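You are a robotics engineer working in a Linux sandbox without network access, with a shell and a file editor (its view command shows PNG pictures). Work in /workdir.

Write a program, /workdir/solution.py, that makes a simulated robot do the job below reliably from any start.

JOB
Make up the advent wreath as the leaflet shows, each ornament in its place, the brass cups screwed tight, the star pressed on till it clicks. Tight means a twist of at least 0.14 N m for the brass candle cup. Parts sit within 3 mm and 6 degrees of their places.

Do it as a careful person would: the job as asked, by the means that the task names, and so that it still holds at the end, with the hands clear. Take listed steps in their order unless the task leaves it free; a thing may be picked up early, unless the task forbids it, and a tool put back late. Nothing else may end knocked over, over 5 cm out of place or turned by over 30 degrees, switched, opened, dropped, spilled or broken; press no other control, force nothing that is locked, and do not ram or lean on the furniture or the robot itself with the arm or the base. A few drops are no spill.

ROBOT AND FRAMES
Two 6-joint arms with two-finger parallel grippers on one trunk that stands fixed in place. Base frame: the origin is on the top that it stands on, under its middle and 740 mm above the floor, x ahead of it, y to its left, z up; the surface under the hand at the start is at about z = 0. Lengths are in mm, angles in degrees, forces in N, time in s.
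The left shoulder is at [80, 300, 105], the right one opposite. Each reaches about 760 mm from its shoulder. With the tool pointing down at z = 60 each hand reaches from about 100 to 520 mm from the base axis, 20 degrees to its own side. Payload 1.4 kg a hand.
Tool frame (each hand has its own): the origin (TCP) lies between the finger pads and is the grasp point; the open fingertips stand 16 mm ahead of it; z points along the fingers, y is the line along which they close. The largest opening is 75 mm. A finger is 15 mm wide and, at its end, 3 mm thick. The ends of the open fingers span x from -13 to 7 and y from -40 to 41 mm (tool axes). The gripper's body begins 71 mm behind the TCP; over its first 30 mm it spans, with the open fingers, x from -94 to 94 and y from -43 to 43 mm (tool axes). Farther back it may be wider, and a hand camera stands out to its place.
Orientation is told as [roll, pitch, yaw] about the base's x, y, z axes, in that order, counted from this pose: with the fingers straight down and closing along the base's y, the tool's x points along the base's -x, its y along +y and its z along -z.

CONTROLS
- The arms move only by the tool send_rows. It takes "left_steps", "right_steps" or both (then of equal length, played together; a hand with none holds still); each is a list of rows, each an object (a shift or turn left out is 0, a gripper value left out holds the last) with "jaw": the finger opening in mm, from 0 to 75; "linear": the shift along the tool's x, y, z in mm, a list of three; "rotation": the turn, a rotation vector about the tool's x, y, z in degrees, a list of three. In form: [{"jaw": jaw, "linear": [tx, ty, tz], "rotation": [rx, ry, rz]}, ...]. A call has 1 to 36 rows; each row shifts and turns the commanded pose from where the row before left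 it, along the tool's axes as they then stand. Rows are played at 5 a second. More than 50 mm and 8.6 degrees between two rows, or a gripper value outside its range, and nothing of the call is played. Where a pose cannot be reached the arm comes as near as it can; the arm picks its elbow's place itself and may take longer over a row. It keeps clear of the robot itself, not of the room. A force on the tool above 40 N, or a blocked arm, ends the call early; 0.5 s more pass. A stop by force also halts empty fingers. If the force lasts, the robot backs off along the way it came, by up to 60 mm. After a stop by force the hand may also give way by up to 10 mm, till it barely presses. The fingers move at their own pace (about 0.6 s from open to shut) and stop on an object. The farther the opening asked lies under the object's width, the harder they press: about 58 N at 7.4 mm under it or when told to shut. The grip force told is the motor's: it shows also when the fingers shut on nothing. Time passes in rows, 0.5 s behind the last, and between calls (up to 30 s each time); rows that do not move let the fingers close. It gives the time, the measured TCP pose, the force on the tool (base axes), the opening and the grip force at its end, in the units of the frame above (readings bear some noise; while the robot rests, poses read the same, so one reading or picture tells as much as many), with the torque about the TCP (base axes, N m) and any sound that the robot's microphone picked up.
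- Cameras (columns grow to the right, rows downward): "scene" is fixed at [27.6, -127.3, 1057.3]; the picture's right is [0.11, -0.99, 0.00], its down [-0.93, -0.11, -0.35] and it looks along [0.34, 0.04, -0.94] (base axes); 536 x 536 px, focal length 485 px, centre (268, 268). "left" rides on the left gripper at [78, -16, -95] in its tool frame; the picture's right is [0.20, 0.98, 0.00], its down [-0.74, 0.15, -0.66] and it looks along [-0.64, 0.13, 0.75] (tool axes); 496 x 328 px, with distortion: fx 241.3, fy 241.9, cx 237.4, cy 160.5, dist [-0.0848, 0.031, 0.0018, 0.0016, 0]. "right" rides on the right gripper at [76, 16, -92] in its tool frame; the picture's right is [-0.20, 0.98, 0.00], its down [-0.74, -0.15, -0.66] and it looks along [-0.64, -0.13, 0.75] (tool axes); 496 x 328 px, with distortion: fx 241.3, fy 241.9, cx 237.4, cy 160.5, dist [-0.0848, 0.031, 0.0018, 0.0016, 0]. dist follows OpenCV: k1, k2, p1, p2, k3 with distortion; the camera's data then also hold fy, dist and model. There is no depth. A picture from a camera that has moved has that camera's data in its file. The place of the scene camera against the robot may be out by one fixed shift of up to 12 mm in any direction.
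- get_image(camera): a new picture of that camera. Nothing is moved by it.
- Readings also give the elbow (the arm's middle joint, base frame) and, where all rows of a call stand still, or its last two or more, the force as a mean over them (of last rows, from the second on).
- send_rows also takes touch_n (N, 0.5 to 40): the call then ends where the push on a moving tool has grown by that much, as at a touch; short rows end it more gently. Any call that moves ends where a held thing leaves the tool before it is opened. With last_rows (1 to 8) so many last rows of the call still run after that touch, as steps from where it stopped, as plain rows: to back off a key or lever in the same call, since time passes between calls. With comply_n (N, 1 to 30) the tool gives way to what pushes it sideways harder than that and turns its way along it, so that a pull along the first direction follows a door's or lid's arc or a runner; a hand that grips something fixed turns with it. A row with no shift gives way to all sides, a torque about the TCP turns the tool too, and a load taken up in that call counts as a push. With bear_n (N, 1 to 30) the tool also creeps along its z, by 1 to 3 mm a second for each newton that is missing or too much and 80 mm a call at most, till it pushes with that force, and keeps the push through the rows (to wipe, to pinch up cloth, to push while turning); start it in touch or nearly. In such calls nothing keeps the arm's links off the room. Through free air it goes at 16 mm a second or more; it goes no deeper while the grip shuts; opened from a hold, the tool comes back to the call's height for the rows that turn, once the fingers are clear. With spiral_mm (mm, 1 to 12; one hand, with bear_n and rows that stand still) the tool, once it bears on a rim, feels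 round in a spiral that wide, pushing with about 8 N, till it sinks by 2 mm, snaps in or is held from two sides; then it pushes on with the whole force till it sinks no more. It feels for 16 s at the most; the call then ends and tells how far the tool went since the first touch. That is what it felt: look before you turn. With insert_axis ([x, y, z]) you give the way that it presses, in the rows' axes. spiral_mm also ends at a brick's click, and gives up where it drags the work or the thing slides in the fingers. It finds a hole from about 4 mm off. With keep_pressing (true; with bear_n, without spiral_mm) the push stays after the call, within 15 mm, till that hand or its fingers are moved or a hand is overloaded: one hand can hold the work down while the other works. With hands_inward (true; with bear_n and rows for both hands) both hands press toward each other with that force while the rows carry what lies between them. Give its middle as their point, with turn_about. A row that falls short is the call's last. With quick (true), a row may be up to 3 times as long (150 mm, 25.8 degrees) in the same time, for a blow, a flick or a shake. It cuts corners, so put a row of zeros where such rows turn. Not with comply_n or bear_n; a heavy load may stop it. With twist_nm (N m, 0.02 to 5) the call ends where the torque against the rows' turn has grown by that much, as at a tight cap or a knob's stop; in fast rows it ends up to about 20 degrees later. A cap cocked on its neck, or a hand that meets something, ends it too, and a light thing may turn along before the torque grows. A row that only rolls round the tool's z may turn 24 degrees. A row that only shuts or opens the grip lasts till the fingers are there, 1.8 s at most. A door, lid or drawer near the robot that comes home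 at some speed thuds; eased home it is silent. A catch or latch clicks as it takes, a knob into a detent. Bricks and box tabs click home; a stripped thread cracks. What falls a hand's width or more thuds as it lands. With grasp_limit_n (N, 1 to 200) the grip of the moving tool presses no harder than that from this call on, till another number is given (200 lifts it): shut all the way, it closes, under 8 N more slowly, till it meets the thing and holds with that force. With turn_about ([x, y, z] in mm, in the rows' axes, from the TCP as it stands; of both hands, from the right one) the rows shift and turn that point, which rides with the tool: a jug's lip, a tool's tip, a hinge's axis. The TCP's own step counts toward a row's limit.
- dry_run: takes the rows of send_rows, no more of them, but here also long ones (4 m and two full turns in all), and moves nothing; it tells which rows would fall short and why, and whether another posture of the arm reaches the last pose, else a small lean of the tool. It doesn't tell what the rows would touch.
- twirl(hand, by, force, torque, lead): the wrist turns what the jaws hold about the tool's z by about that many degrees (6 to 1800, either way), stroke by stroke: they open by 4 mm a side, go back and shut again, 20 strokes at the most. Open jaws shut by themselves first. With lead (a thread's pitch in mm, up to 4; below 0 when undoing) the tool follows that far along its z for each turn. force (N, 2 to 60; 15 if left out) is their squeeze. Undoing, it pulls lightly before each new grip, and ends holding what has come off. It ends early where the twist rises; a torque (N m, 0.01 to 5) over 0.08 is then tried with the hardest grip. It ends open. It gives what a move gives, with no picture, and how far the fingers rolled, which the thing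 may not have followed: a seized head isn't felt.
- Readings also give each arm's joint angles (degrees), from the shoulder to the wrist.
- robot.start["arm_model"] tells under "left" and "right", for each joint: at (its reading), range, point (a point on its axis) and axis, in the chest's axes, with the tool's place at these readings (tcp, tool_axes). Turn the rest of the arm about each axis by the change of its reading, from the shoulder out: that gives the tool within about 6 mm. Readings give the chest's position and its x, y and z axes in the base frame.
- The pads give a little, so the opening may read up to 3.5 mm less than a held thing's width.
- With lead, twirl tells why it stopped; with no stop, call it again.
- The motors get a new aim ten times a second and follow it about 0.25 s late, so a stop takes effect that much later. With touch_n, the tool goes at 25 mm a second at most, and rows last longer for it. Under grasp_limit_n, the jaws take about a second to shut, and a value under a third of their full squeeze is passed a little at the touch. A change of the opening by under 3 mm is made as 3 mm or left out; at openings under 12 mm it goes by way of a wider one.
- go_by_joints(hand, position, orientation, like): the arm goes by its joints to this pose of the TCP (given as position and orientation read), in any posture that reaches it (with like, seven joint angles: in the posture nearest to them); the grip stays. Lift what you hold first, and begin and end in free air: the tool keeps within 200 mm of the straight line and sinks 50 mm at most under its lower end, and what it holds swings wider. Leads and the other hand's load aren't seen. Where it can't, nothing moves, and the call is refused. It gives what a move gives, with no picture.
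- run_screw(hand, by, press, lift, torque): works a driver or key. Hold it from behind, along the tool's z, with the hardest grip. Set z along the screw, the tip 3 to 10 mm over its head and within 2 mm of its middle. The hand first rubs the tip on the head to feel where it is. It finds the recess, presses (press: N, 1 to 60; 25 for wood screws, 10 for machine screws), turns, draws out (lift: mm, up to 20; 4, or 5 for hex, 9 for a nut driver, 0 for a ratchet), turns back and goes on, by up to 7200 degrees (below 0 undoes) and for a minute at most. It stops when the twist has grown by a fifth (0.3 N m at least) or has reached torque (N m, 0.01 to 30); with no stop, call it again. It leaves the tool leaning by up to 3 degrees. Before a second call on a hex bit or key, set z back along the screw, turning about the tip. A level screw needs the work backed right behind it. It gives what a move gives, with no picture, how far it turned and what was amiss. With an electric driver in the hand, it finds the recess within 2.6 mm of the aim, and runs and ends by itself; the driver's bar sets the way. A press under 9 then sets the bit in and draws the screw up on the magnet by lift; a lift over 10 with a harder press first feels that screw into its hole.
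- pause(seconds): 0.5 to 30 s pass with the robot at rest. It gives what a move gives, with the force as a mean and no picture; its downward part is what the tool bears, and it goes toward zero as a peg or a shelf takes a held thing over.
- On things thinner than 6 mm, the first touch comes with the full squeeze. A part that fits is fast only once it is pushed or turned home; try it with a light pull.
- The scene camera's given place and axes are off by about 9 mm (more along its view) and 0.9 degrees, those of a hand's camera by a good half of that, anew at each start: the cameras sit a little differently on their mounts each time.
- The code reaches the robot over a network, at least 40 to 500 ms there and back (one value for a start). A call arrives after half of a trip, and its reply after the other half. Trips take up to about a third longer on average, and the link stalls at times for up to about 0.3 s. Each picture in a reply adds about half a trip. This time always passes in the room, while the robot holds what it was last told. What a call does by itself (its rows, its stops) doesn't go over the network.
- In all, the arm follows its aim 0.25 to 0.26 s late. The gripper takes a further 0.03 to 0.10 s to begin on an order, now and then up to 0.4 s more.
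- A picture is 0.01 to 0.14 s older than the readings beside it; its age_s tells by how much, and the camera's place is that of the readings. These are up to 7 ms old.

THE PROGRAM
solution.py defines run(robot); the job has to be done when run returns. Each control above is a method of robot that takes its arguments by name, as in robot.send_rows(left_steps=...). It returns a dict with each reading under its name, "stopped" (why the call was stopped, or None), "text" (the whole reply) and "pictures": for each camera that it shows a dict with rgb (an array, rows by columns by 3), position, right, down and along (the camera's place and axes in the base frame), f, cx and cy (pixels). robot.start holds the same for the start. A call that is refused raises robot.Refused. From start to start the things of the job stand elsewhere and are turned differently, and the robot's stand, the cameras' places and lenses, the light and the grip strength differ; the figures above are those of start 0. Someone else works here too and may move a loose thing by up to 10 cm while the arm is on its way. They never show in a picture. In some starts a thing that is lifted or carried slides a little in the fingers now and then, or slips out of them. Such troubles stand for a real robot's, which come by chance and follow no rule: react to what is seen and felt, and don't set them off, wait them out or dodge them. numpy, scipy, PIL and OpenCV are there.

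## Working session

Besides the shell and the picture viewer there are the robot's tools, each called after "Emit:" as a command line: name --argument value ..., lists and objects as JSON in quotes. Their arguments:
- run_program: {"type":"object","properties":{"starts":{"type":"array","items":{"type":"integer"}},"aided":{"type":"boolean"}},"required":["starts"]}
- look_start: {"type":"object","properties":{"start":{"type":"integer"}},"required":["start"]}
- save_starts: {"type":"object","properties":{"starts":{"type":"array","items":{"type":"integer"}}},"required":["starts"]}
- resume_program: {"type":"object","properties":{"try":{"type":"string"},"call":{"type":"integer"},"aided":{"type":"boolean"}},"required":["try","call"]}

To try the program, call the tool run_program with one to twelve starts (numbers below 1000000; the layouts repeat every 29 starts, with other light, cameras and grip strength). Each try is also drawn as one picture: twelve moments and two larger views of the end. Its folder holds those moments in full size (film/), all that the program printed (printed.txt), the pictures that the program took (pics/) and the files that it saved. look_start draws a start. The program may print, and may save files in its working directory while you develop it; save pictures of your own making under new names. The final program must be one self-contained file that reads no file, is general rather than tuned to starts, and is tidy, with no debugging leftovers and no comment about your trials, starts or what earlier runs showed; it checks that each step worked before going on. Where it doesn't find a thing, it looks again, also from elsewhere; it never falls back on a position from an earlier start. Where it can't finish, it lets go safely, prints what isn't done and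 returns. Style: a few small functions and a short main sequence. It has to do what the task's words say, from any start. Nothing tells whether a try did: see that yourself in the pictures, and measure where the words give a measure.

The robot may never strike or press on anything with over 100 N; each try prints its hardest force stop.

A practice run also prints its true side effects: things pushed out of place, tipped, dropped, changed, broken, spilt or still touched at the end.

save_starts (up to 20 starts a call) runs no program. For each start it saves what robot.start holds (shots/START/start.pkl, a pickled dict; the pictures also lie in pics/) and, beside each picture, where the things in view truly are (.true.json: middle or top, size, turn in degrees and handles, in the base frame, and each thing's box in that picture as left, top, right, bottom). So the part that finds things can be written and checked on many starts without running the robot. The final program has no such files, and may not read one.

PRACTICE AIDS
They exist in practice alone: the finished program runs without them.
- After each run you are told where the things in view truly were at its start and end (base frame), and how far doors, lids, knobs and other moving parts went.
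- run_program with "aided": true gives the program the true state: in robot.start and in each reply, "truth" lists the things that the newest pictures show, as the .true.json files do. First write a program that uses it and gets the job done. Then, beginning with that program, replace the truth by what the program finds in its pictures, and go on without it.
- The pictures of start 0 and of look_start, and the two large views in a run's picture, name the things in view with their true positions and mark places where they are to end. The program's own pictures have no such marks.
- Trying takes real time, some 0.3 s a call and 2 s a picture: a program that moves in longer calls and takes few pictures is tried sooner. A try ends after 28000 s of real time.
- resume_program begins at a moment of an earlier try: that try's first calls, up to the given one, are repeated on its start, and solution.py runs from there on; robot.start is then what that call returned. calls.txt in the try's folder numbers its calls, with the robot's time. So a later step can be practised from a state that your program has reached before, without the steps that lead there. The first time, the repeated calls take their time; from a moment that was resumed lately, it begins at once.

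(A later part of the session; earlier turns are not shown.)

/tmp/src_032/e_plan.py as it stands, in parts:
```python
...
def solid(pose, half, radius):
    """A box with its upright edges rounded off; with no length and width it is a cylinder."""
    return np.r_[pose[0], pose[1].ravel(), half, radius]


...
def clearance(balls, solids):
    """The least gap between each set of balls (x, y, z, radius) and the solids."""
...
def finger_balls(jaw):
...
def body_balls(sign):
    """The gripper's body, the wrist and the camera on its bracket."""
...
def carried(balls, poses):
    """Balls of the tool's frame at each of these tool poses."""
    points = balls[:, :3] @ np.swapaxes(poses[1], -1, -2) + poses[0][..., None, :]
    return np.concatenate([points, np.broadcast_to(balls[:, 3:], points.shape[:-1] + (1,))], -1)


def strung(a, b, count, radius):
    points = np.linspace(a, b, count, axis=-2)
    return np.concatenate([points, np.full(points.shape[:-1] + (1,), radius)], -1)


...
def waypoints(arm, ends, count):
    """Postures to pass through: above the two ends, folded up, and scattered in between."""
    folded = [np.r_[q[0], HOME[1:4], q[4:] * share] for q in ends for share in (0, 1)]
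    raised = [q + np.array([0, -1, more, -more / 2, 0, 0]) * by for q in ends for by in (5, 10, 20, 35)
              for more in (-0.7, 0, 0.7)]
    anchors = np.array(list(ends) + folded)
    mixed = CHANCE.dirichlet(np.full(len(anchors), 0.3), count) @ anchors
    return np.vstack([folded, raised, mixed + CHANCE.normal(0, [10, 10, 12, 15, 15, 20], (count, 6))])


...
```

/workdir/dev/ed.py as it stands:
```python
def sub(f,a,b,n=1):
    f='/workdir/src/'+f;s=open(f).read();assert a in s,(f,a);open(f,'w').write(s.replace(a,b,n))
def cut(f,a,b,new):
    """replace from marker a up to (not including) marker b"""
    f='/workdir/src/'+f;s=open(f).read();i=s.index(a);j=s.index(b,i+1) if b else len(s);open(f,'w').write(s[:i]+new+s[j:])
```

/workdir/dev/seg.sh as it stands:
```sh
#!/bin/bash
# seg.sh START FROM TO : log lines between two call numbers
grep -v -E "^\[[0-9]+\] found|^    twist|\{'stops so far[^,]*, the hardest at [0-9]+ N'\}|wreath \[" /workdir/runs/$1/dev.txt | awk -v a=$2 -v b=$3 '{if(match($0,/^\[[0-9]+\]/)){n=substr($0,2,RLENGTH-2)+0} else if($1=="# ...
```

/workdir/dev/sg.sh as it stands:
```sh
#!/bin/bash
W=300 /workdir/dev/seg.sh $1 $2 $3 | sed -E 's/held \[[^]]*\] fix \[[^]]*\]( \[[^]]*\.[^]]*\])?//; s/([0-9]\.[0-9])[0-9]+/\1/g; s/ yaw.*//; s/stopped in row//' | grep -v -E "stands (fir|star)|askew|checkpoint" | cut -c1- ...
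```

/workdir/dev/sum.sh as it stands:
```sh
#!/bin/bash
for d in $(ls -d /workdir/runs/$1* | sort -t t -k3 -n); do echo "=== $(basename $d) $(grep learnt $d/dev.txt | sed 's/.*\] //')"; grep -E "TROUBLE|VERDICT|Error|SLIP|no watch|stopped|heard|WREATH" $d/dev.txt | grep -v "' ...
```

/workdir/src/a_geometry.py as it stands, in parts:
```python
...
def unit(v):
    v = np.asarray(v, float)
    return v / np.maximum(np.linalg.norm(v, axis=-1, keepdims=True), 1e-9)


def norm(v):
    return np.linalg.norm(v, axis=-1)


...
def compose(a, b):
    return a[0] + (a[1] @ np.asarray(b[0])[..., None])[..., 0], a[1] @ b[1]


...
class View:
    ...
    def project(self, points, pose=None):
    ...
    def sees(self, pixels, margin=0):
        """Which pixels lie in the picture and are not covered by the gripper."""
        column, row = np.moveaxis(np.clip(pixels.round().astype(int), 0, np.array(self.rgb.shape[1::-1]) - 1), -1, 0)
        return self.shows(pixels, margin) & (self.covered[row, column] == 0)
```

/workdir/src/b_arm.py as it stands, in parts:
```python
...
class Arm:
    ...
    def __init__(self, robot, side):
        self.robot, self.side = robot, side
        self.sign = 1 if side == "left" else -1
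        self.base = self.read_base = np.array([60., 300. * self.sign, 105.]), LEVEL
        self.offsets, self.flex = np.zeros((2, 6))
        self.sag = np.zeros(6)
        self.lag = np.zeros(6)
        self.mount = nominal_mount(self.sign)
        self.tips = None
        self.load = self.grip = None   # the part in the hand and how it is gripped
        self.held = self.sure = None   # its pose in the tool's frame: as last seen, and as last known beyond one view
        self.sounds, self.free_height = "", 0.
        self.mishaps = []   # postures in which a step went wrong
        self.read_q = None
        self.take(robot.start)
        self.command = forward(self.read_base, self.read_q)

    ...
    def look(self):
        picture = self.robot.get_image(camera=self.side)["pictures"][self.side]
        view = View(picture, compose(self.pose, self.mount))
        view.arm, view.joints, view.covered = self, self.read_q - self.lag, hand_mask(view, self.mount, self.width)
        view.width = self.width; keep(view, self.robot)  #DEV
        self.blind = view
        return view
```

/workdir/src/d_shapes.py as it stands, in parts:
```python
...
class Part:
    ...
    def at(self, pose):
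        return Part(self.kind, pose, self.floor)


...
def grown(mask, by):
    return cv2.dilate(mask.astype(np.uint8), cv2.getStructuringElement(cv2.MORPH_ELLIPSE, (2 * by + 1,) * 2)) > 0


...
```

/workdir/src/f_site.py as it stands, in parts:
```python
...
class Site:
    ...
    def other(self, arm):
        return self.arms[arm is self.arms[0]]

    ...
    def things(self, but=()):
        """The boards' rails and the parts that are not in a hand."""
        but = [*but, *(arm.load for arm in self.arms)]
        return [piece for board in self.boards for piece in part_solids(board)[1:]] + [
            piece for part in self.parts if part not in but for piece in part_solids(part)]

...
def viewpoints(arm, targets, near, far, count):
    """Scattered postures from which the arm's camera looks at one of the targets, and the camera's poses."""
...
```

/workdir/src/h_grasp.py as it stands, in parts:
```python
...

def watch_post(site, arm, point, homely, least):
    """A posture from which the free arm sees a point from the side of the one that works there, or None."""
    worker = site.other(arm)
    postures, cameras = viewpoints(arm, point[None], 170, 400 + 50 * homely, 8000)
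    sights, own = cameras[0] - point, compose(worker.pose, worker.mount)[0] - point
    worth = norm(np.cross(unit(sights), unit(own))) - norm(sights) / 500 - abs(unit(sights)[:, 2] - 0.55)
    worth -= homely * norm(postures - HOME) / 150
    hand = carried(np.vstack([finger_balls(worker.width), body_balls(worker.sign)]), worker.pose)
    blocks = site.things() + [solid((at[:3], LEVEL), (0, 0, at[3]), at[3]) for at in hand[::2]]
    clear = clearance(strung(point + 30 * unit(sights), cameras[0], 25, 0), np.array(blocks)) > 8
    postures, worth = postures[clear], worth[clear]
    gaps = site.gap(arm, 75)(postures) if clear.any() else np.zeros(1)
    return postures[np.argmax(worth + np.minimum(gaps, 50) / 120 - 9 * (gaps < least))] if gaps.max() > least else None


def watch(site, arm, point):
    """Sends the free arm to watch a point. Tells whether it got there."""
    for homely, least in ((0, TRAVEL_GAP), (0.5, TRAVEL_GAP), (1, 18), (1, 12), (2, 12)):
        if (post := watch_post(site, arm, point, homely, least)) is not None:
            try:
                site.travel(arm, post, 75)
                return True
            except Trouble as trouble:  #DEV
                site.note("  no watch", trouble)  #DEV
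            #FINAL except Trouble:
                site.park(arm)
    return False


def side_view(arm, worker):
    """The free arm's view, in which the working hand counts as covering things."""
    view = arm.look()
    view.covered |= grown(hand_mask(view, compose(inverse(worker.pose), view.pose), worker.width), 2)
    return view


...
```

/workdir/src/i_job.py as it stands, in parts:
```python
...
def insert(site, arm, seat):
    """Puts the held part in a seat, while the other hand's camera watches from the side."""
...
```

```bash
cd /workdir; cat > /tmp/e3.py <<'EOF'
import sys; sys.path.insert(0,'/workdir/dev')
from ed import *
cut('h_grasp.py','def watch_post','def watch(','''def watch_post(site, arm, point, homely, least):
    """A posture from which the free arm sees a point from the side of the one that works there, or None.

    The more homely, the nearer it is to the parked one, and the less straight at the point the camera looks.
    """
    worker = site.other(arm)
    postures, cameras = viewpoints(arm, point + CHANCE.normal(0, min(homely, 1) * 130, (999, 3)), 170, 400, 8000)
    sights, own = cameras[0] - point, compose(worker.pose, worker.mount)[0] - point
    shown = arm.blind.sees(arm.blind.project(np.vstack([point, point + 50 * UP, put(site.wreath, MARKS)]), cameras), 20)
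    worth = norm(np.cross(unit(sights), unit(own))) - norm(sights) / 500 - abs(unit(sights)[:, 2] - 0.55)
    worth += shown.sum(1) / 25 - homely * norm(postures - HOME) / 150
    hand = carried(np.vstack([finger_balls(worker.width), body_balls(worker.sign)]), worker.pose)
    blocks = site.things() + [solid((at[:3], LEVEL), (0, 0, at[3]), at[3]) for at in hand[::2]]
    clear = clearance(strung(point + 30 * unit(sights), cameras[0], 25, 0), np.array(blocks)) > 8
    clear &= shown[:, :2].all(1) & (shown.sum(1) > 6) & (norm(sights) < 450)
    postures, worth = postures[clear], worth[clear]
    gaps = site.gap(arm, 75)(postures) if clear.any() else np.zeros(1)
    return postures[np.argmax(worth + np.minimum(gaps, 50) / 120 - 9 * (gaps < least))] if gaps.max() > least else None


''')
sub('e_plan.py','''    folded = [np.r_[q[0], HOME[1:4], q[4:] * share] for q in ends for share in (0, 1)]
''','''    folded = [np.r_[q[0], fold, q[4:] * share] for q in ends for share in (0, 1) for fold in (HOME[1:4], (-50, 110, 80))]
''')
EOF
python /tmp/e3.py; cd dev;  export OMP_NUM_THREADS=1; (timeout 500 python pl3b.py 032 "[27,17,5]" > /tmp/p1.txt 2>&1 &  timeout 500 python pl3b.py 032 "[6,2]" > /tmp/p2.txt 2>&1; wait); cat /tmp/p1.txt /tmp/p2.txt | cut -c1-200
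```

```text
    blue 2 0 no post
    rose 4 0 no post
    rose 4 1 no post
27 cul 20/12 cul 20/12 cul 20/12 cul 17/-12 fir 20/24 str 7/-66 p12 blr 20/36(w1) cor 13/36 ror 11/-0(w2) gor 18/24 cal 20/24 cal 20/24 cal 20/24 cal 20/24 28s
17 cur 20/12 cul 18/30 cul 19/24 cul 15/36 fir 20/24 str 11/108* p12 blr 16/30 cor 13/36 ror 11/36 gor 19/24 car 19/30 cal 19/36 cal 19/30 cal 20/24 29s
    cup 5 0 no route [ 93. -44. 124.  83.  33.  49.] gaps [49. 48.] worker [-64.  38.  59.  65.  -0.  -4.] [322. -65.  34.]
5 cur 20/12 cul 19/18(w1) cul 19/18 cul 5/36 fir 20/24 str 7/-72 p12 blr 7/-72* cor 13/6 ror 11/36 gor 17/12 car 19/36 cal 19/30 cal 20/24 cal 20/24 56s
    cup 5 0 no post
    candle 5 0 no post
    candle 5 1 no route [109. -24. 125.  79.  38. 107.] gaps [39. 27.] worker [-68.  27.  63.  60.   0.  -1.] [286. -83.  34.]
6 cur 20/12 cul 19/18(w1) cul 20/12 cul 10/12 fir 20/24 str 12/30 p12 blr 20/30 cor 13/12 ror 11/36 gor 16/36 car 20/24 cal 19/30(w2) cal 20/24 cal 20/24 34s
    cup 5 0 no route [ 84. -46. 117.  83.  20.  49.] gaps [58. 37.] worker [-66.  35.  63.  70.   1.   3.] [298. -50.  34.]
    candle 5 0 no route [101. -43. 122.  82.  36.  72.] gaps [72. 35.] worker [-65.  24.  67.  66.   2.   3.] [298. -50.  34.]
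    candle 5 1 no route [ 96. -36. 106.  84.   9.  11.] gaps [72. 40.] worker [-65.  24.  67.  66.   2.   3.] [298. -50.  34.]
2 cul 19/24 cul 20/12(w1) cul 18/-0 cul 17/-12 fir 20/24 str 10/96* p12 blr 16/6 cor 13/36 ror 11/36 gor 19/24 car 19/30 cal 20/24(w2) cal 20/24 cal 20/24 38s
```

```bash
cd /workdir; cat > /tmp/e4.py <<'EOF'
import sys; sys.path.insert(0,'/workdir/dev')
from ed import *
sub('h_grasp.py','''    view.covered |= grown(hand_mask''','''    view.covered = view.covered | grown(hand_mask''')
sub('b_arm.py','''        self.blind = view
''','''        if self.width > 70:
            self.blind = copy.copy(view)
''')
sub('b_arm.py','''        self.tips = None
''','''        self.tips = self.blind = None   # where the open fingertips show in the hand's camera; a view with open fingers
''')
EOF
python /tmp/e4.py; cat > dev/final.py <<'EOF'
"""assembles the self-contained program"""
import glob,re,sys
out=[]
for f in sorted(glob.glob('/workdir/src/[a-i]_*.py')):
    lines=[l.rstrip('\n') for l in open(f)]
    lines=[re.sub(r'#FINAL ','',l) for l in lines if '#DEV' not in l and not re.match(r'from [a-i]_\w+ import \*',l)]
    out.append('\n'.join(lines).strip('\n'))
s='\n\n\n'.join(out)+'\n'
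s=re.sub(r'\n\n\n+(    def )',r'\n\n\1',s);s=re.sub(r'\n{4,}','\n\n\n',s)
open(sys.argv[1] if len(sys.argv)>1 else '/workdir/final.py','w').write(s)
compile(s,'final','exec');print(len(s.splitlines()),'lines')
EOF
python dev/final.py; python dev/mk.py; cat solution.py
```

```text
2051 lines
import sys;sys.path.insert(0,'/workdir/dev')
from hook import *
import i_job,traceback
def run(robot):
    try: i_job.run(rob:=Rob(robot))
    except Exception: say(traceback.format_exc())
    verdict(rob)
```

Emit:
run_program --starts '[5,24,27,10,11,12,13,15,16,18,19,20]' --aided true

```text
start 5: the program ran to its end; ended at 1919 s after 877 calls; force stops 0; side effects: none; picture: runs/033_start5/film.png
truly, at the start (base frame, mm): wreath base middle [315.0, -66.0, 21.0], turned -90.0 degrees; red advent candle middle [405.0, 285.0, 58.0], turned -90.0 degrees; red advent candle middle [405.0, 235.0, 58.0], turned -90.0 degrees; red advent candle middle [405.0, 185.0, 58.0], turned -90.0 degrees; red advent candle middle [405.0, 135.0, 58.0], turned -90.0 degrees; pink rose pick middle [494.0, -369.0, 24.0], turned -110.0 degrees; gold bauble pick middle [325.0, -275.0, 36.0], turned -90.0 degrees; pine cone pick middle [325.0, -425.0, 39.0], turned -90.0 degrees; blue bauble pick middle [377.0, -362.0, 19.0], turned -149.0 degrees; tall wooden fir middle [501.0, -454.0, 57.0], turned -121.0 degrees; brass candle cup middle [314.0, 244.0, 23.0], turned 127.0 degrees; brass candle cup middle [200.0, 170.0, 15.0], turned 78.0 degrees; brass candle cup middle [325.0, 185.0, 23.0], turned -90.0 degrees; brass candle cup middle [492.0, 151.0, 15.0], turned 74.0 degrees; tree star middle [445.0, -249.0, 12.0], turned -84.0 degrees; trimmings board middle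 [365.0, -350.0, 13.0], turned -90.0 degrees
truly, at the end (base frame, mm): wreath base middle [315.0, -65.0, 21.0], turned -90.0 degrees; red advent candle middle [273.0, -118.0, 95.0], turned -143.0 degrees; red advent candle middle [377.0, -13.0, 95.0], turned -96.0 degrees; red advent candle middle [272.0, -13.0, 95.0], turned -133.0 degrees; red advent candle middle [377.0, -117.0, 95.0], turned -106.0 degrees; pink rose pick middle [250.0, -68.0, 41.0], turned -49.0 degrees; gold bauble pick middle [325.0, -139.0, 44.0], turned -65.0 degrees; pine cone pick middle [398.0, -65.0, 47.0], turned 79.0 degrees; blue bauble pick middle [324.0, 8.0, 44.0], turned -44.0 degrees; tall wooden fir middle [325.0, -65.0, 73.0], turned -75.0 degrees; brass candle cup middle [273.0, -118.0, 49.0], turned 135.0 degrees; brass candle cup middle [377.0, -117.0, 49.0], turned 37.0 degrees; brass candle cup middle [376.0, -13.0, 49.0], turned -52.0 degrees; brass candle cup middle [272.0, -13.0, 49.0], turned -15.0 degrees; tree star middle [325.0, -65.0, 140.0], turned -91.0 degrees; trimmings board middle [365.0, -350.0, 13.0], turned -90.0 degrees
The wreath is made up.

start 24: the program ran to its end; ended at 2313 s after 993 calls; force stops 0; side effects: none; picture: runs/033_start24/film.png
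truly, at the start (base frame, mm): wreath base middle [354.0, 39.0, 21.0], turned -94.0 degrees; red advent candle middle [405.0, 385.0, 58.0], turned -90.0 degrees; red advent candle middle [405.0, 335.0, 58.0], turned -90.0 degrees; red advent candle middle [405.0, 285.0, 58.0], turned -90.0 degrees; red advent candle middle [405.0, 235.0, 58.0], turned -90.0 degrees; pink rose pick middle [324.0, -276.0, 33.0], turned -90.0 degrees; gold bauble pick middle [325.0, -175.0, 36.0], turned -90.0 degrees; pine cone pick middle [493.0, -157.0, 31.0], turned -53.0 degrees; blue bauble pick middle [523.0, -279.0, 28.0], turned 38.0 degrees; tall wooden fir middle [554.0, -368.0, 17.0], turned -72.0 degrees; brass candle cup middle [298.0, 430.0, 19.0], turned 25.0 degrees; brass candle cup middle [225.0, 281.0, 15.0], turned 10.0 degrees; brass candle cup middle [200.0, 345.0, 15.0], turned -140.0 degrees; brass candle cup middle [484.0, 243.0, 15.0], turned 132.0 degrees; tree star middle [507.0, -218.0, 6.0], turned -177.0 degrees; candle board middle [365.0, 310.0, 13.0], turned -90.0 degrees
truly, at the end (base frame, mm): wreath base middle [354.0, 39.0, 21.0], turned -94.0 degrees; red advent candle middle [315.0, 94.0, 95.0], turned -135.0 degrees; red advent candle middle [419.0, 87.0, 95.0], turned 152.0 degrees; red advent candle middle [308.0, -11.0, 95.0], turned 139.0 degrees; red advent candle middle [413.0, -17.0, 95.0], turned 175.0 degrees; pink rose pick middle [289.0, 42.0, 41.0], turned -76.0 degrees; gold bauble pick middle [359.0, -36.0, 44.0], turned -115.0 degrees; pine cone pick middle [437.0, 33.0, 47.0], turned 52.0 degrees; blue bauble pick middle [369.0, 112.0, 44.0], turned 10.0 degrees; tall wooden fir middle [363.0, 39.0, 73.0], turned 146.0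 degrees; brass candle cup middle [315.0, 94.0, 49.0], turned -42.0 degrees; brass candle cup middle [412.0, -17.0, 49.0], turned -95.0 degrees; brass candle cup middle [308.0, -11.0, 49.0], turned -132.0 degrees; brass candle cup middle [419.0, 87.0, 49.0], turned -170.0 degrees; tree star middle [363.0, 39.0, 140.0], turned 86.0 degrees; candle board middle [365.0, 310.0, 13.0], turned -90.0 degrees
The wreath is made up.

start 27: the program ran to its end; ended at 1622 s after 782 calls; force stops 0; side effects: none; picture: runs/033_start27/film.png
truly, at the start (base frame, mm): wreath base middle [261.0, 87.0, 21.0], turned -88.0 degrees; red advent candle middle [305.0, 435.0, 58.0], turned -90.0 degrees; red advent candle middle [305.0, 385.0, 58.0], turned -90.0 degrees; red advent candle middle [305.0, 335.0, 58.0], turned -90.0 degrees; red advent candle middle [305.0, 285.0, 58.0], turned -90.0 degrees; gold bauble pick middle [225.0, -125.0, 36.0], turned -90.0 degrees; pine cone pick middle [275.0, -353.0, 31.0], turned 118.0 degrees; blue bauble pick middle [357.0, -230.0, 28.0], turned -45.0 degrees; tall wooden fir middle [383.0, -300.0, 57.0], turned -149.0 degrees; brass candle cup middle [156.0, 507.0, 15.0], turned -43.0 degrees; brass candle cup middle [376.0, 269.0, 15.0], turned 133.0 degrees; tree star middle [412.0, -184.0, 6.0], turned -88.0 degrees; candle board middle [265.0, 360.0, 13.0], turned -90.0 degrees; trimmings board middle [265.0, -200.0, 13.0], turned -90.0 degrees; advent wreath leaflet middle [533.0, 80.0, 133.0], turned -90.0 degrees
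truly, at the end (base frame, mm): wreath base middle [261.0, 87.0, 21.0], turned -87.0 degrees; red advent candle middle [215.0, 137.0, 95.0], turned -153.0 degrees; red advent candle middle [320.0, 142.0, 95.0], turned 174.0 degrees; red advent candle middle [221.0, 33.0, 95.0], turned 144.0 degrees; red advent candle middle [325.0, 38.0, 95.0], turned 170.0 degrees; pink rose pick middle [194.0, 83.0, 41.0], turned -93.0 degrees; gold bauble pick middle [273.0, 13.0, 44.0], turned -82.0 degrees; pine cone pick middle [344.0, 90.0, 47.0], turned -176.0 degrees; blue bauble pick middle [267.0, 161.0, 44.0], turned -135.0 degrees; tall wooden fir middle [271.0, 87.0, 73.0], turned -99.0 degrees; brass candle cup middle [220.0, 33.0, 49.0], turned -167.0 degrees; brass candle cup middle [215.0, 137.0, 49.0], turned 109.0 degrees; brass candle cup middle [325.0, 37.0, 49.0], turned 112.0 degrees; brass candle cup middle [320.0, 142.0, 49.0], turned 93.0 degrees; tree star middle [271.0, 87.0, 140.0], turned -87.0 degrees; candle board middle [265.0, 360.0, 13.0], turned -90.0 degrees
The wreath is made up.

start 10: the program ran to its end; ended at 2734 s after 1316 calls; force stops 0; side effects: none; picture: runs/033_start10/film.png
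truly, at the start (base frame, mm): wreath base middle [355.0, 3.0, 21.0], turned -94.0 degrees; red advent candle middle [405.0, 335.0, 58.0], turned -90.0 degrees; red advent candle middle [405.0, 285.0, 58.0], turned -90.0 degrees; red advent candle middle [405.0, 235.0, 58.0], turned -90.0 degrees; red advent candle middle [405.0, 185.0, 58.0], turned -90.0 degrees; pink rose pick middle [324.0, -326.0, 33.0], turned -90.0 degrees; gold bauble pick middle [443.0, -409.0, 36.0], turned -139.0 degrees; pine cone pick middle [521.0, -343.0, 31.0], turned 16.0 degrees; blue bauble pick middle [464.0, -187.0, 28.0], turned -65.0 degrees; tall wooden fir middle [371.0, -405.0, 65.0], turned 83.0 degrees; brass candle cup middle [244.0, 423.0, 15.0], turned -14.0 degrees; brass candle cup middle [220.0, 245.0, 15.0], turned 168.0 degrees; brass candle cup middle [325.0, 235.0, 23.0], turned -90.0 degrees; brass candle cup middle [326.0, 403.0, 15.0], turned -61.0 degrees; tree star middle [495.0, -249.0, 6.0], turned 10.0 degrees; trimmings board middle [365.0, -300.0, 13.0], turned -90.0 degrees
truly, at the end (base frame, mm): wreath base middle [355.0, 3.0, 21.0], turned -94.0 degrees; red advent candle middle [315.0, 58.0, 95.0], turned -116.0 degrees; red advent candle middle [420.0, 50.0, 95.0], turned -160.0 degrees; red advent candle middle [308.0, -46.0, 95.0], turned -140.0 degrees; red advent candle middle [412.0, -54.0, 95.0], turned 130.0 degrees; gold bauble pick middle [359.0, -72.0, 44.0], turned -70.0 degrees; pine cone pick middle [438.0, -3.0, 47.0], turned 127.0 degrees; blue bauble pick middle [369.0, 76.0, 44.0], turned -119.0 degrees; tall wooden fir middle [364.0, 2.0, 73.0], turned 144.0 degrees; brass candle cup middle [308.0, -46.0, 49.0], turned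 -103.0 degrees; brass candle cup middle [420.0, 51.0, 49.0], turned 92.0 degrees; brass candle cup middle [316.0, 58.0, 49.0], turned -42.0 degrees; brass candle cup middle [413.0, -54.0, 49.0], turned -176.0 degrees; tree star middle [364.0, 2.0, 140.0], turned 85.0 degrees; trimmings board middle [365.0, -300.0, 13.0], turned -90.0 degrees; candle board middle [365.0, 260.0, 13.0], turned -90.0 degrees
The wreath is made up.

start 11: the program ran to its end; ended at 2290 s after 1079 calls; force stops 0; side effects: none; picture: runs/033_start11/film.png
truly, at the start (base frame, mm): wreath base middle [335.0, 50.0, 21.0], turned -86.0 degrees; red advent candle middle [405.0, 385.0, 58.0], turned -90.0 degrees; red advent candle middle [405.0, 335.0, 58.0], turned -90.0 degrees; red advent candle middle [405.0, 285.0, 58.0], turned -90.0 degrees; red advent candle middle [405.0, 235.0, 58.0], turned -90.0 degrees; pink rose pick middle [471.0, -214.0, 24.0], turned -127.0 degrees; gold bauble pick middle [465.0, -356.0, 28.0], turned 43.0 degrees; pine cone pick middle [461.0, -424.0, 31.0], turned 46.0 degrees; blue bauble pick middle [339.0, -333.0, 36.0], turned -3.0 degrees; tall wooden fir middle [392.0, -206.0, 65.0], turned -89.0 degrees; brass candle cup middle [246.0, 459.0, 15.0], turned 117.0 degrees; brass candle cup middle [235.0, 272.0, 15.0], turned -23.0 degrees; brass candle cup middle [325.0, 285.0, 23.0], turned -90.0 degrees; brass candle cup middle [325.0, 235.0, 23.0], turned -90.0 degrees; tree star middle [355.0, -398.0, 6.0], turned -87.0 degrees; candle board middle [365.0, 310.0, 13.0], turned -90.0 degrees
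truly, at the end (base frame, mm): wreath base middle [335.0, 50.0, 21.0], turned -86.0 degrees; red advent candle middle [288.0, 98.0, 95.0], turned -138.0 degrees; red advent candle middle [392.0, 107.0, 95.0], turned 168.0 degrees; red advent candle middle [296.0, -6.0, 95.0], turned 134.0 degrees; red advent candle middle [400.0, 2.0, 95.0], turned -175.0 degrees; pink rose pick middle [270.0, 43.0, 41.0], turned -50.0 degrees; gold bauble pick middle [350.0, -23.0, 44.0], turned 73.0 degrees; pine cone pick middle [418.0, 56.0, 47.0], turned 146.0 degrees; blue bauble pick middle [339.0, 125.0, 44.0], turned -50.0 degrees; tall wooden fir middle [344.0, 51.0, 73.0], turned -56.0 degrees; brass candle cup middle [400.0, 2.0, 49.0], turned -11.0 degrees; brass candle cup middle [296.0, -6.0, 49.0], turned -102.0 degrees; brass candle cup middle [288.0, 99.0, 49.0], turned -44.0 degrees; brass candle cup middle [392.0, 107.0, 49.0], turned -46.0 degrees; tree star middle [344.0, 51.0, 140.0], turned -86.0 degrees; candle board middle [365.0, 310.0, 13.0], turned -90.0 degrees
The wreath is made up.

start 12: the program ran to its end; ended at 1983 s after 948 calls; force stops 0; side effects: none; picture: runs/033_start12/film.png
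truly, at the start (base frame, mm): wreath base middle [335.0, -72.0, 21.0], turned -90.0 degrees; red advent candle middle [405.0, 285.0, 58.0], turned -90.0 degrees; red advent candle middle [405.0, 235.0, 58.0], turned -90.0 degrees; red advent candle middle [405.0, 185.0, 58.0], turned -90.0 degrees; red advent candle middle [405.0, 135.0, 58.0], turned -90.0 degrees; pink rose pick middle [315.0, -503.0, 24.0], turned 136.0 degrees; gold bauble pick middle [496.0, -312.0, 28.0], turned -56.0 degrees; pine cone pick middle [385.0, -454.0, 39.0], turned -30.0 degrees; blue bauble pick middle [325.0, -325.0, 36.0], turned -90.0 degrees; tall wooden fir middle [405.0, -309.0, 65.0], turned -85.0 degrees; brass candle cup middle [220.0, 340.0, 15.0], turned -82.0 degrees; brass candle cup middle [320.0, 210.0, 23.0], turned -19.0 degrees; brass candle cup middle [204.0, 207.0, 15.0], turned -118.0 degrees; brass candle cup middle [350.0, 319.0, 23.0], turned -154.0 degrees; tree star middle [513.0, -484.0, 6.0], turned -61.0 degrees; trimmings board middle [365.0, -350.0, 13.0], turned -90.0 degrees
truly, at the end (base frame, mm): wreath base middle [335.0, -72.0, 21.0], turned -90.0 degrees; red advent candle middle [292.0, -125.0, 95.0], turned -44.0 degrees; red advent candle middle [396.0, -19.0, 95.0], turned -117.0 degrees; red advent candle middle [291.0, -20.0, 95.0], turned 20.0 degrees; red advent candle middle [397.0, -124.0, 95.0], turned -107.0 degrees; pink rose pick middle [269.0, -74.0, 41.0], turned -68.0 degrees; gold bauble pick middle [344.0, -146.0, 44.0], turned 69.0 degrees; pine cone pick middle [418.0, -72.0, 47.0], turned 110.0 degrees; blue bauble pick middle [344.0, 2.0, 44.0], turned 49.0 degrees; tall wooden fir middle [344.0, -72.0, 73.0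], turned 43.0 degrees; brass candle cup middle [291.0, -20.0, 49.0], turned -13.0 degrees; brass candle cup middle [396.0, -19.0, 49.0], turned 73.0 degrees; brass candle cup middle [397.0, -124.0, 49.0], turned -158.0 degrees; brass candle cup middle [292.0, -125.0, 49.0], turned -124.0 degrees; tree star middle [344.0, -72.0, 140.0], turned -90.0 degrees; trimmings board middle [365.0, -350.0, 13.0], turned -90.0 degrees
The wreath is made up.

start 13: the program ran to its end; ended at 1763 s after 843 calls; force stops 0; side effects: none; picture: runs/033_start13/film.png
truly, at the start (base frame, mm): wreath base middle [349.0, 53.0, 21.0], turned -87.0 degrees; red advent candle middle [405.0, 385.0, 58.0], turned -90.0 degrees; red advent candle middle [405.0, 335.0, 58.0], turned -90.0 degrees; red advent candle middle [405.0, 285.0, 58.0], turned -90.0 degrees; red advent candle middle [405.0, 235.0, 58.0], turned -90.0 degrees; pink rose pick middle [324.0, -276.0, 33.0], turned -90.0 degrees; gold bauble pick middle [489.0, -223.0, 28.0], turned -71.0 degrees; pine cone pick middle [338.0, -388.0, 31.0], turned -36.0 degrees; blue bauble pick middle [407.0, -345.0, 36.0], turned 11.0 degrees; tall wooden fir middle [512.0, -300.0, 57.0], turned -51.0 degrees; brass candle cup middle [231.0, 346.0, 15.0], turned 99.0 degrees; brass candle cup middle [315.0, 309.0, 23.0], turned 94.0 degrees; brass candle cup middle [216.0, 431.0, 15.0], turned -97.0 degrees; brass candle cup middle [519.0, 375.0, 15.0], turned 48.0 degrees; tree star middle [473.0, -139.0, 6.0], turned -81.0 degrees; candle board middle [365.0, 310.0, 13.0], turned -90.0 degrees
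truly, at the end (base frame, mm): wreath base middle [349.0, 53.0, 21.0], turned -87.0 degrees; red advent candle middle [413.0, 4.0, 95.0], turned -60.0 degrees; red advent candle middle [308.0, -1.0, 95.0], turned -58.0 degrees; red advent candle middle [408.0, 109.0, 95.0], turned -37.0 degrees; red advent candle middle [304.0, 104.0, 95.0], turned -107.0 degrees; pink rose pick middle [284.0, 49.0, 41.0], turned -77.0 degrees; gold bauble pick middle [362.0, -20.0, 44.0], turned 45.0 degrees; pine cone pick middle [432.0, 57.0, 47.0], turned 112.0 degrees; blue bauble pick middle [355.0, 127.0, 44.0], turned -15.0 degrees; tall wooden fir middle [359.0, 54.0, 73.0], turned -16.0 degrees; brass candle cup middle [408.0, 108.0, 49.0], turned 7.0 degrees; brass candle cup middle [308.0, -1.0, 49.0], turned -36.0 degrees; brass candle cup middle [413.0, 4.0, 49.0], turned 111.0 degrees; brass candle cup middle [304.0, 104.0, 49.0], turned -42.0 degrees; tree star middle [359.0, 54.0, 140.0], turned 93.0 degrees; candle board middle [365.0, 310.0, 13.0], turned -90.0 degrees
The wreath is made up.

start 15: the program ran to its end; ended at 2448 s after 1307 calls; force stops 0; side effects: none; picture: runs/033_start15/film.png
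truly, at the start (base frame, mm): wreath base middle [362.0, 22.0, 21.0], turned -89.0 degrees; red advent candle middle [405.0, 385.0, 58.0], turned -90.0 degrees; red advent candle middle [405.0, 335.0, 58.0], turned -90.0 degrees; red advent candle middle [405.0, 285.0, 58.0], turned -90.0 degrees; red advent candle middle [405.0, 235.0, 58.0], turned -90.0 degrees; pink rose pick middle [324.0, -276.0, 33.0], turned -90.0 degrees; gold bauble pick middle [325.0, -175.0, 36.0], turned -90.0 degrees; pine cone pick middle [325.0, -325.0, 39.0], turned -90.0 degrees; blue bauble pick middle [489.0, -244.0, 28.0], turned -92.0 degrees; tall wooden fir middle [499.0, -347.0, 57.0], turned -130.0 degrees; brass candle cup middle [325.0, 385.0, 23.0], turned -90.0 degrees; brass candle cup middle [230.0, 393.0, 15.0], turned -119.0 degrees; brass candle cup middle [300.0, 281.0, 23.0], turned -15.0 degrees; brass candle cup middle [502.0, 460.0, 15.0], turned -148.0 degrees; tree star middle [455.0, -153.0, 11.0], turned 113.0 degrees; trimmings board middle [365.0, -250.0, 13.0], turned -90.0 degrees
truly, at the end (base frame, mm): wreath base middle [362.0, 22.0, 21.0], turned -89.0 degrees; red advent candle middle [318.0, 73.0, 95.0], turned -137.0 degrees; red advent candle middle [423.0, 76.0, 95.0], turned -158.0 degrees; red advent candle middle [320.0, -31.0, 95.0], turned -177.0 degrees; red advent candle middle [425.0, -29.0, 95.0], turned -170.0 degrees; pink rose pick middle [296.0, 20.0, 41.0], turned -91.0 degrees; gold bauble pick middle [373.0, -52.0, 44.0], turned 138.0 degrees; pine cone pick middle [446.0, 24.0, 47.0], turned -72.0 degrees; blue bauble pick middle [370.0, 96.0, 44.0], turned -56.0 degrees; tall wooden fir middle [371.0, 22.0, 73.0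], turned -86.0 degrees; brass candle cup middle [320.0, -31.0, 49.0], turned 126.0 degrees; brass candle cup middle [423.0, 75.0, 49.0], turned -130.0 degrees; brass candle cup middle [318.0, 73.0, 49.0], turned 19.0 degrees; brass candle cup middle [425.0, -29.0, 49.0], turned 176.0 degrees; tree star middle [371.0, 22.0, 140.0], turned 91.0 degrees; candle board middle [365.0, 310.0, 13.0], turned -90.0 degrees
The wreath is made up.

start 16: the program ran to its end; ended at 1743 s after 847 calls; force stops 0; side effects: none; picture: runs/033_start16/film.png
truly, at the start (base frame, mm): wreath base middle [330.0, 30.0, 21.0], turned -88.0 degrees; red advent candle middle [405.0, 385.0, 58.0], turned -90.0 degrees; red advent candle middle [405.0, 335.0, 58.0], turned -90.0 degrees; red advent candle middle [405.0, 285.0, 58.0], turned -90.0 degrees; red advent candle middle [405.0, 235.0, 58.0], turned -90.0 degrees; pink rose pick middle [324.0, -276.0, 33.0], turned -90.0 degrees; gold bauble pick middle [523.0, -263.0, 28.0], turned 107.0 degrees; pine cone pick middle [470.0, -366.0, 31.0], turned 131.0 degrees; blue bauble pick middle [485.0, -144.0, 28.0], turned 137.0 degrees; tall wooden fir middle [405.0, -210.0, 65.0], turned -90.0 degrees; brass candle cup middle [321.0, 450.0, 15.0], turned -50.0 degrees; brass candle cup middle [218.0, 337.0, 15.0], turned -57.0 degrees; brass candle cup middle [281.0, 290.0, 23.0], turned 175.0 degrees; brass candle cup middle [509.0, 316.0, 15.0], turned 38.0 degrees; tree star middle [408.0, -354.0, 12.0], turned 157.0 degrees; trimmings board middle [365.0, -250.0, 13.0], turned -90.0 degrees
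truly, at the end (base frame, mm): wreath base middle [330.0, 30.0, 21.0], turned -88.0 degrees; red advent candle middle [285.0, 81.0, 95.0], turned -148.0 degrees; red advent candle middle [389.0, 85.0, 95.0], turned 173.0 degrees; red advent candle middle [289.0, -23.0, 95.0], turned 155.0 degrees; red advent candle middle [393.0, -19.0, 95.0], turned -167.0 degrees; pink rose pick middle [263.0, 27.0, 41.0], turned -94.0 degrees; gold bauble pick middle [342.0, -43.0, 44.0], turned -168.0 degrees; pine cone pick middle [413.0, 33.0, 47.0], turned -121.0 degrees; blue bauble pick middle [336.0, 105.0, 44.0], turned 47.0 degrees; tall wooden fir middle [339.0, 31.0, 73.0], turned -80.0 degrees; brass candle cup middle [393.0, -20.0, 49.0], turned -127.0 degrees; brass candle cup middle [389.0, 85.0, 49.0], turned -150.0 degrees; brass candle cup middle [289.0, -23.0, 49.0], turned 128.0 degrees; brass candle cup middle [285.0, 81.0, 49.0], turned 6.0 degrees; tree star middle [339.0, 31.0, 140.0], turned 92.0 degrees; trimmings board middle [365.0, -250.0, 13.0], turned -90.0 degrees
The wreath is made up.

start 18: the program ran to its end; ended at 1745 s after 826 calls; force stops 0; side effects: none; picture: runs/033_start18/film.png
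truly, at the start (base frame, mm): wreath base middle [312.0, -112.0, 21.0], turned -99.0 degrees; red advent candle middle [355.0, 235.0, 58.0], turned -90.0 degrees; red advent candle middle [355.0, 185.0, 58.0], turned -90.0 degrees; red advent candle middle [355.0, 135.0, 58.0], turned -90.0 degrees; red advent candle middle [355.0, 85.0, 58.0], turned -90.0 degrees; pink rose pick middle [274.0, -426.0, 33.0], turned -90.0 degrees; gold bauble pick middle [317.0, -542.0, 28.0], turned -57.0 degrees; pine cone pick middle [439.0, -517.0, 31.0], turned 55.0 degrees; blue bauble pick middle [275.0, -375.0, 36.0], turned -90.0 degrees; tall wooden fir middle [355.0, -360.0, 65.0], turned -90.0 degrees; brass candle cup middle [161.0, 260.0, 15.0], turned 167.0 degrees; brass candle cup middle [165.0, 174.0, 15.0], turned 103.0 degrees; brass candle cup middle [227.0, 306.0, 15.0], turned 75.0 degrees; brass candle cup middle [278.0, 145.0, 23.0], turned 7.0 degrees; tree star middle [426.0, -322.0, 6.0], turned 148.0 degrees; trimmings board middle [315.0, -400.0, 13.0], turned -90.0 degrees
truly, at the end (base frame, mm): wreath base middle [312.0, -111.0, 21.0], turned -100.0 degrees; red advent candle middle [381.0, -70.0, 95.0], turned -95.0 degrees; red advent candle middle [278.0, -52.0, 95.0], turned -147.0 degrees; red advent candle middle [261.0, -156.0, 95.0], turned -119.0 degrees; red advent candle middle [364.0, -173.0, 95.0], turned -143.0 degrees; pink rose pick middle [249.0, -100.0, 41.0], turned 74.0 degrees; gold bauble pick middle [309.0, -186.0, 44.0], turned 120.0 degrees; pine cone pick middle [394.0, -126.0, 47.0], turned 174.0 degrees; blue bauble pick middle [333.0, -40.0, 44.0], turned 32.0 degrees; tall wooden fir middle [321.0, -113.0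, 73.0], turned -40.0 degrees; brass candle cup middle [278.0, -53.0, 49.0], turned -160.0 degrees; brass candle cup middle [364.0, -173.0, 49.0], turned 59.0 degrees; brass candle cup middle [261.0, -156.0, 49.0], turned -68.0 degrees; brass candle cup middle [381.0, -70.0, 49.0], turned -43.0 degrees; tree star middle [321.0, -113.0, 140.0], turned -100.0 degrees; trimmings board middle [315.0, -400.0, 13.0], turned -90.0 degrees
The wreath is made up.

start 19: the program ran to its end; ended at 2098 s after 702 calls; force stops 0; side effects: none; picture: runs/033_start19/film.png
truly, at the start (base frame, mm): wreath base middle [294.0, 100.0, 21.0], turned -91.0 degrees; red advent candle middle [355.0, 435.0, 58.0], turned -90.0 degrees; red advent candle middle [355.0, 385.0, 58.0], turned -90.0 degrees; red advent candle middle [355.0, 335.0, 58.0], turned -90.0 degrees; red advent candle middle [355.0, 285.0, 58.0], turned -90.0 degrees; pink rose pick middle [449.0, -120.0, 24.0], turned -15.0 degrees; gold bauble pick middle [324.0, -344.0, 28.0], turned 3.0 degrees; pine cone pick middle [461.0, -213.0, 31.0], turned 44.0 degrees; blue bauble pick middle [275.0, -175.0, 36.0], turned -90.0 degrees; tall wooden fir middle [355.0, -160.0, 65.0], turned -90.0 degrees; brass candle cup middle [179.0, 413.0, 15.0], turned 108.0 degrees; brass candle cup middle [272.0, 457.0, 23.0], turned 164.0 degrees; brass candle cup middle [217.0, 331.0, 15.0], turned 15.0 degrees; brass candle cup middle [450.0, 409.0, 15.0], turned -176.0 degrees; tree star middle [373.0, -318.0, 9.0], turned 105.0 degrees; trimmings board middle [315.0, -200.0, 13.0], turned -90.0 degrees
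truly, at the end (base frame, mm): wreath base middle [294.0, 99.0, 21.0], turned -91.0 degrees; red advent candle middle [355.0, 435.0, 58.0], turned -90.0 degrees; red advent candle middle [355.0, 385.0, 58.0], turned -90.0 degrees; red advent candle middle [355.0, 335.0, 58.0], turned -90.0 degrees; red advent candle middle [355.0, 285.0, 58.0], turned -90.0 degrees; pink rose pick middle [449.0, -120.0, 24.0], turned -15.0 degrees; gold bauble pick middle [324.0, -344.0, 28.0], turned 3.0 degrees; pine cone pick middle [461.0, -213.0, 31.0], turned 44.0 degrees; blue bauble pick middle [275.0, -175.0, 36.0], turned -90.0 degrees; tall wooden fir middle [355.0, -160.0, 65.0], turned -90.0 degrees; brass candle cup middle [355.0, 46.0, 49.0], turned 65.0 degrees; brass candle cup middle [357.0, 150.0, 49.0], turned -8.0 degrees; brass candle cup middle [492.0, 323.0, 15.0], turned -180.0 degrees; tree star middle [373.0, -318.0, 9.0], turned 105.0 degrees; candle board middle [315.0, 360.0, 13.0], turned -90.0 degrees; trimmings board middle [315.0, -200.0, 13.0], turned -90.0 degrees
Stopped: no hand can get at the cup. Not done: cup in seat 3, fir in seat 8, star in seat 8, blue in seat 2, cone in seat 0, rose in seat 4, gold in seat 6, candle in seat 7, candle in seat 5, candle in seat 1, candle in seat 3

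start 20: the program ran to its end; ended at 1743 s after 831 calls; force stops 0; side effects: none; picture: runs/033_start20/film.png
truly, at the start (base frame, mm): wreath base middle [296.0, -7.0, 21.0], turned -97.0 degrees; red advent candle middle [355.0, 335.0, 58.0], turned -90.0 degrees; red advent candle middle [355.0, 285.0, 58.0], turned -90.0 degrees; red advent candle middle [355.0, 235.0, 58.0], turned -90.0 degrees; red advent candle middle [355.0, 185.0, 58.0], turned -90.0 degrees; pink rose pick middle [266.0, -316.0, 33.0], turned -89.0 degrees; gold bauble pick middle [423.0, -184.0, 28.0], turned -88.0 degrees; pine cone pick middle [269.0, -365.0, 39.0], turned -89.0 degrees; blue bauble pick middle [420.0, -267.0, 28.0], turned -157.0 degrees; tall wooden fir middle [476.0, -370.0, 57.0], turned 132.0 degrees; brass candle cup middle [160.0, 331.0, 15.0], turned -114.0 degrees; brass candle cup middle [165.0, 250.0, 15.0], turned 40.0 degrees; brass candle cup middle [275.0, 235.0, 23.0], turned -90.0 degrees; brass candle cup middle [447.0, 243.0, 15.0], turned -134.0 degrees; tree star middle [276.0, -438.0, 6.0], turned -172.0 degrees; candle board middle [315.0, 260.0, 13.0], turned -90.0 degrees
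truly, at the end (base frame, mm): wreath base middle [296.0, -7.0, 21.0], turned -97.0 degrees; red advent candle middle [351.0, -66.0, 95.0], turned -69.0 degrees; red advent candle middle [247.0, -54.0, 95.0], turned -62.0 degrees; red advent candle middle [363.0, 38.0, 95.0], turned -58.0 degrees; red advent candle middle [259.0, 50.0, 95.0], turned -119.0 degrees; pink rose pick middle [233.0, 2.0, 41.0], turned 84.0 degrees; gold bauble pick middle [296.0, -82.0, 44.0], turned 13.0 degrees; pine cone pick middle [379.0, -17.0, 47.0], turned 92.0 degrees; blue bauble pick middle [314.0, 66.0, 44.0], turned 136.0 degrees; tall wooden fir middle [306.0, -8.0, 73.0], turned -168.0 degrees; brass candle cup middle [259.0, 50.0, 49.0], turned 37.0 degrees; brass candle cup middle [363.0, 38.0, 49.0], turned -136.0 degrees; brass candle cup middle [351.0, -66.0, 49.0], turned -55.0 degrees; brass candle cup middle [247.0, -54.0, 49.0], turned -105.0 degrees; tree star middle [306.0, -8.0, 140.0], turned 84.0 degrees; trimmings board middle [307.0, -289.0, 13.0], turned -89.0 degrees
The wreath is made up.
```

```bash
cd /workdir; W=130 dev/sum.sh 033; grep -c "watched False" runs/033*/dev.txt | tr '\n' ' '; grep -c " again " runs/033*/dev.txt | tr '\n' ' '
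```

```text
=== 033_start5 0.52 20
[164]   no watch no clear way for the right arm
   # 363 left w 0.0 {'stopped': 'stopped in row 4 (left hand): the held thing left the tool; the commanded pose is now the measure
[363]  [('cup', 3)] the left arm did not arrive: stopped in row 4 (left hand): the held thing left the tool; the commanded pose is
[652]   SLIP (-8, 0) 0.72 0.79
VERDICT ['rose4 off 3 z 17.0 tilt 0 yaw 41.0'] clock 1919.2 cpu 143
=== 033_start10 0.57 20
[705]   SLIP (-8, 0) 0.61 0.78
[709]   SLIP (-8, 0) 0.78 0.84
[714]  [('rose', 4)] the cone does not stand in its seat
[790]  [('cone', 0)] the cone is not in the fingers as it should be
[800]   SLIP (-8, 0) 0.4 0.57
[806]  [('cone', 0)] the cone is not in the fingers as it should be
[1013]  [('rose', 4)] the rose has turned in the fingers
VERDICT OK clock 2734.0 cpu 192
=== 033_start11 0.52 20
[761]  [('blue', 2)] the blue does not go into its seat
VERDICT OK clock 2289.7 cpu 121
=== 033_start12 0.5 20
[311]  [('cup', 5)] the cup does not go into its seat
VERDICT OK clock 1982.7 cpu 106
=== 033_start13 0.63 20
VERDICT OK clock 1762.8 cpu 97
=== 033_start15 0.6 20
[552]  [('star', 8)] the star has turned in the fingers
[630]  [('star', 8)] the star does not stand in its seat
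[704]  [('star', 8)] the fingers closed to 0.0 mm instead of 33
VERDICT OK clock 2448.1 cpu 198
=== 033_start16 0.69 20
VERDICT OK clock 1743.0 cpu 95
=== 033_start18 0.6 20
[500]  [('star', 8)] the fingers closed to 13.3 mm instead of 7
VERDICT OK clock 1745.3 cpu 106
=== 033_start19 0.71 20
[178]  [('cup', 5)] the cup is not where it was
[393]  [('cup', 3)] no hand can get at the cup
[443]  [('cup', 3)] no hand can get at the cup
[494]  [('cup', 3)] no hand can get at the cup
[546]  [('cup', 3)] no hand can get at the cup
[596]  [('cup', 3)] no hand can get at the cup
[646]  [('cup', 3)] no hand can get at the cup
[696]  [('cup', 3)] no hand can get at the cup
VERDICT ['cup3 off 104 z 34.0 tilt 0 yaw -31.0', 'candle1 off 135 z 8.0 tilt 0 yaw 1.0', 'candle3 off 169 z 8.0 tilt 0 yaw 1.0', '
=== 033_start20 0.59 20
[604]   SLIP (-8, 0) 0.65 0.74
VERDICT OK clock 1742.6 cpu 103
=== 033_start24 0.63 20
[187]  [('cup', 5)] the cup is not where it was
[546]   SLIP (28, 0) 0.53 0.72
[553]   SLIP (28, 0) 0.71 0.88
[553]  [('fir', 8)] the fir is not in the fingers as it should be
[565]  [('fir', 8)] the fir is not in the fingers as it should be
VERDICT OK clock 2312.6 cpu 153
=== 033_start27 0.63 20
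[598]   no watch no clear way for the left arm
VERDICT OK clock 1621.8 cpu 93
runs/033_start10/dev.txt:0 runs/033_start11/dev.txt:0 runs/033_start12/dev.txt:0 runs/033_start13/dev.txt:0 runs/033_start15/dev.txt:0 runs/033_start16/dev.txt:0 runs/033_start18/dev.txt:0 runs/033_start19/dev.txt:0 runs/033_start20/dev.txt:0 runs/033_start24/dev.txt:0 runs/033_start27/dev.txt:0 runs/033_start5/dev.txt:0 runs/033_start10/dev.txt:10 runs/033_start11/dev.txt:11 runs/033_start12/dev.txt:1 runs/033_start13/dev.txt:3 runs/033_start15/dev.txt:4 runs/033_start16/dev.txt:5 runs/033_start18/dev.txt:3 runs/033_start19/dev.txt:1 runs/033_start20/dev.txt:6 runs/033_start24/dev.txt:3 runs/033_start27/dev.txt:3 runs/033_start5/dev.txt:4 
```

```bash
cd /workdir; C=150 dev/sg.sh 033_start19 160 450 | grep -v "obs\|stroke\|twist" | head -50
```

```text
[175] stands cup 7 [ 0.1 -0.3 -1.9] tilt 0.4 fix 1.1 like 0.9 | err [-1. 0. 2.] tilt 0 foot 34.0
[176] take cup left [438.9 414.9 0.6] 0 grip 0 spare 20 lean 12
[178] seen [ 0. -0. 0.] 0 0.0 0.0 | err [-44. 89. 1.] tilt 0 foot 0.0
[178] TROUBLE [('cup', 5)] the cup is not where it was
[230] take cup left [167.4 416.7 1. ] 0 grip 0 spare 20 lean 12
[232] seen [ 0.2 -0.4 0.2] 0 1.0 1.0 | err [-2. 0. 1.] tilt 0 foot 0.0
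[235] at [-0.6 0.1 -1.6] [-0.4, 1.2, 0.6]
[238] held [-1.5 0.5 -1.4] 1.1 True 1.0 26.2 | err [-1. -0. 1.] tilt 0 foot 31.0
[240] insert cup 5 left [-54. 8. 102. 59. 3. 6.] watched True
[246] again 8.6 [ 0.7 1.1 -1.2 ]
[259] stands cup 5 [ 0.3 -0.6 0.3] tilt 1.6 fix 2.4 like 0.9 | err [-0. 0. 0.] tilt 0 foot 38.0
[260] screw left 5.0 204
[262] stands cup 5 [0.0 0.2 0.0] tilt 0.6 fix 1.1 like 0.9 | err [-0. 1. 0.] tilt 0 foot 38.0
[314] stands cup 5 [-0.0 -0.0 -2.9] tilt 0.9 fix 0.8 like 0.9 | err [-1. 0. 1.] tilt 0 foot 34.0
[315] take cup left [206.4 334.9 0.4] 0 grip 0 spare 19 lean 6
[317] seen [-0.4 -1.0 0.5] 0 1.0 1.0 | err [-2. -0. 1.] tilt 0 foot 0.0
[319] at [-0.4 -0.8 -0.7] [-0.2, 1.7, 1.0]
[322] held [-0.1 0.2 -1.2] 0.1 True 1.0 25.6 | err [-2. -0. 1.] tilt 0 foot 30.0
[324] insert cup 1 left [-30. 15. 94. 67. 5. 42.] watched True
[337] stands cup 1 [ 0.2 -0.3 -0.1] tilt 0.5 fix 1.5 like 0.9 | err [-1. 1. -0.] tilt 0 foot 38.0
[338] screw left 5.0 204
[340] stands cup 1 [ 0.3 -1.2 2.0] tilt 0.6 fix 2.6 like 0.9 | err [-0. -0. 2.] tilt 0 foot 38.0
[392] stands cup 1 [-0.3 -0.6 -1.8] tilt 0.5 fix 1.6 like 0.9 | err [-1. 1. 2.] tilt 0 foot 34.0
[393] TROUBLE [('cup', 3)] no hand can get at the cup
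[443] TROUBLE [('cup', 3)] no hand can get at the cup
```

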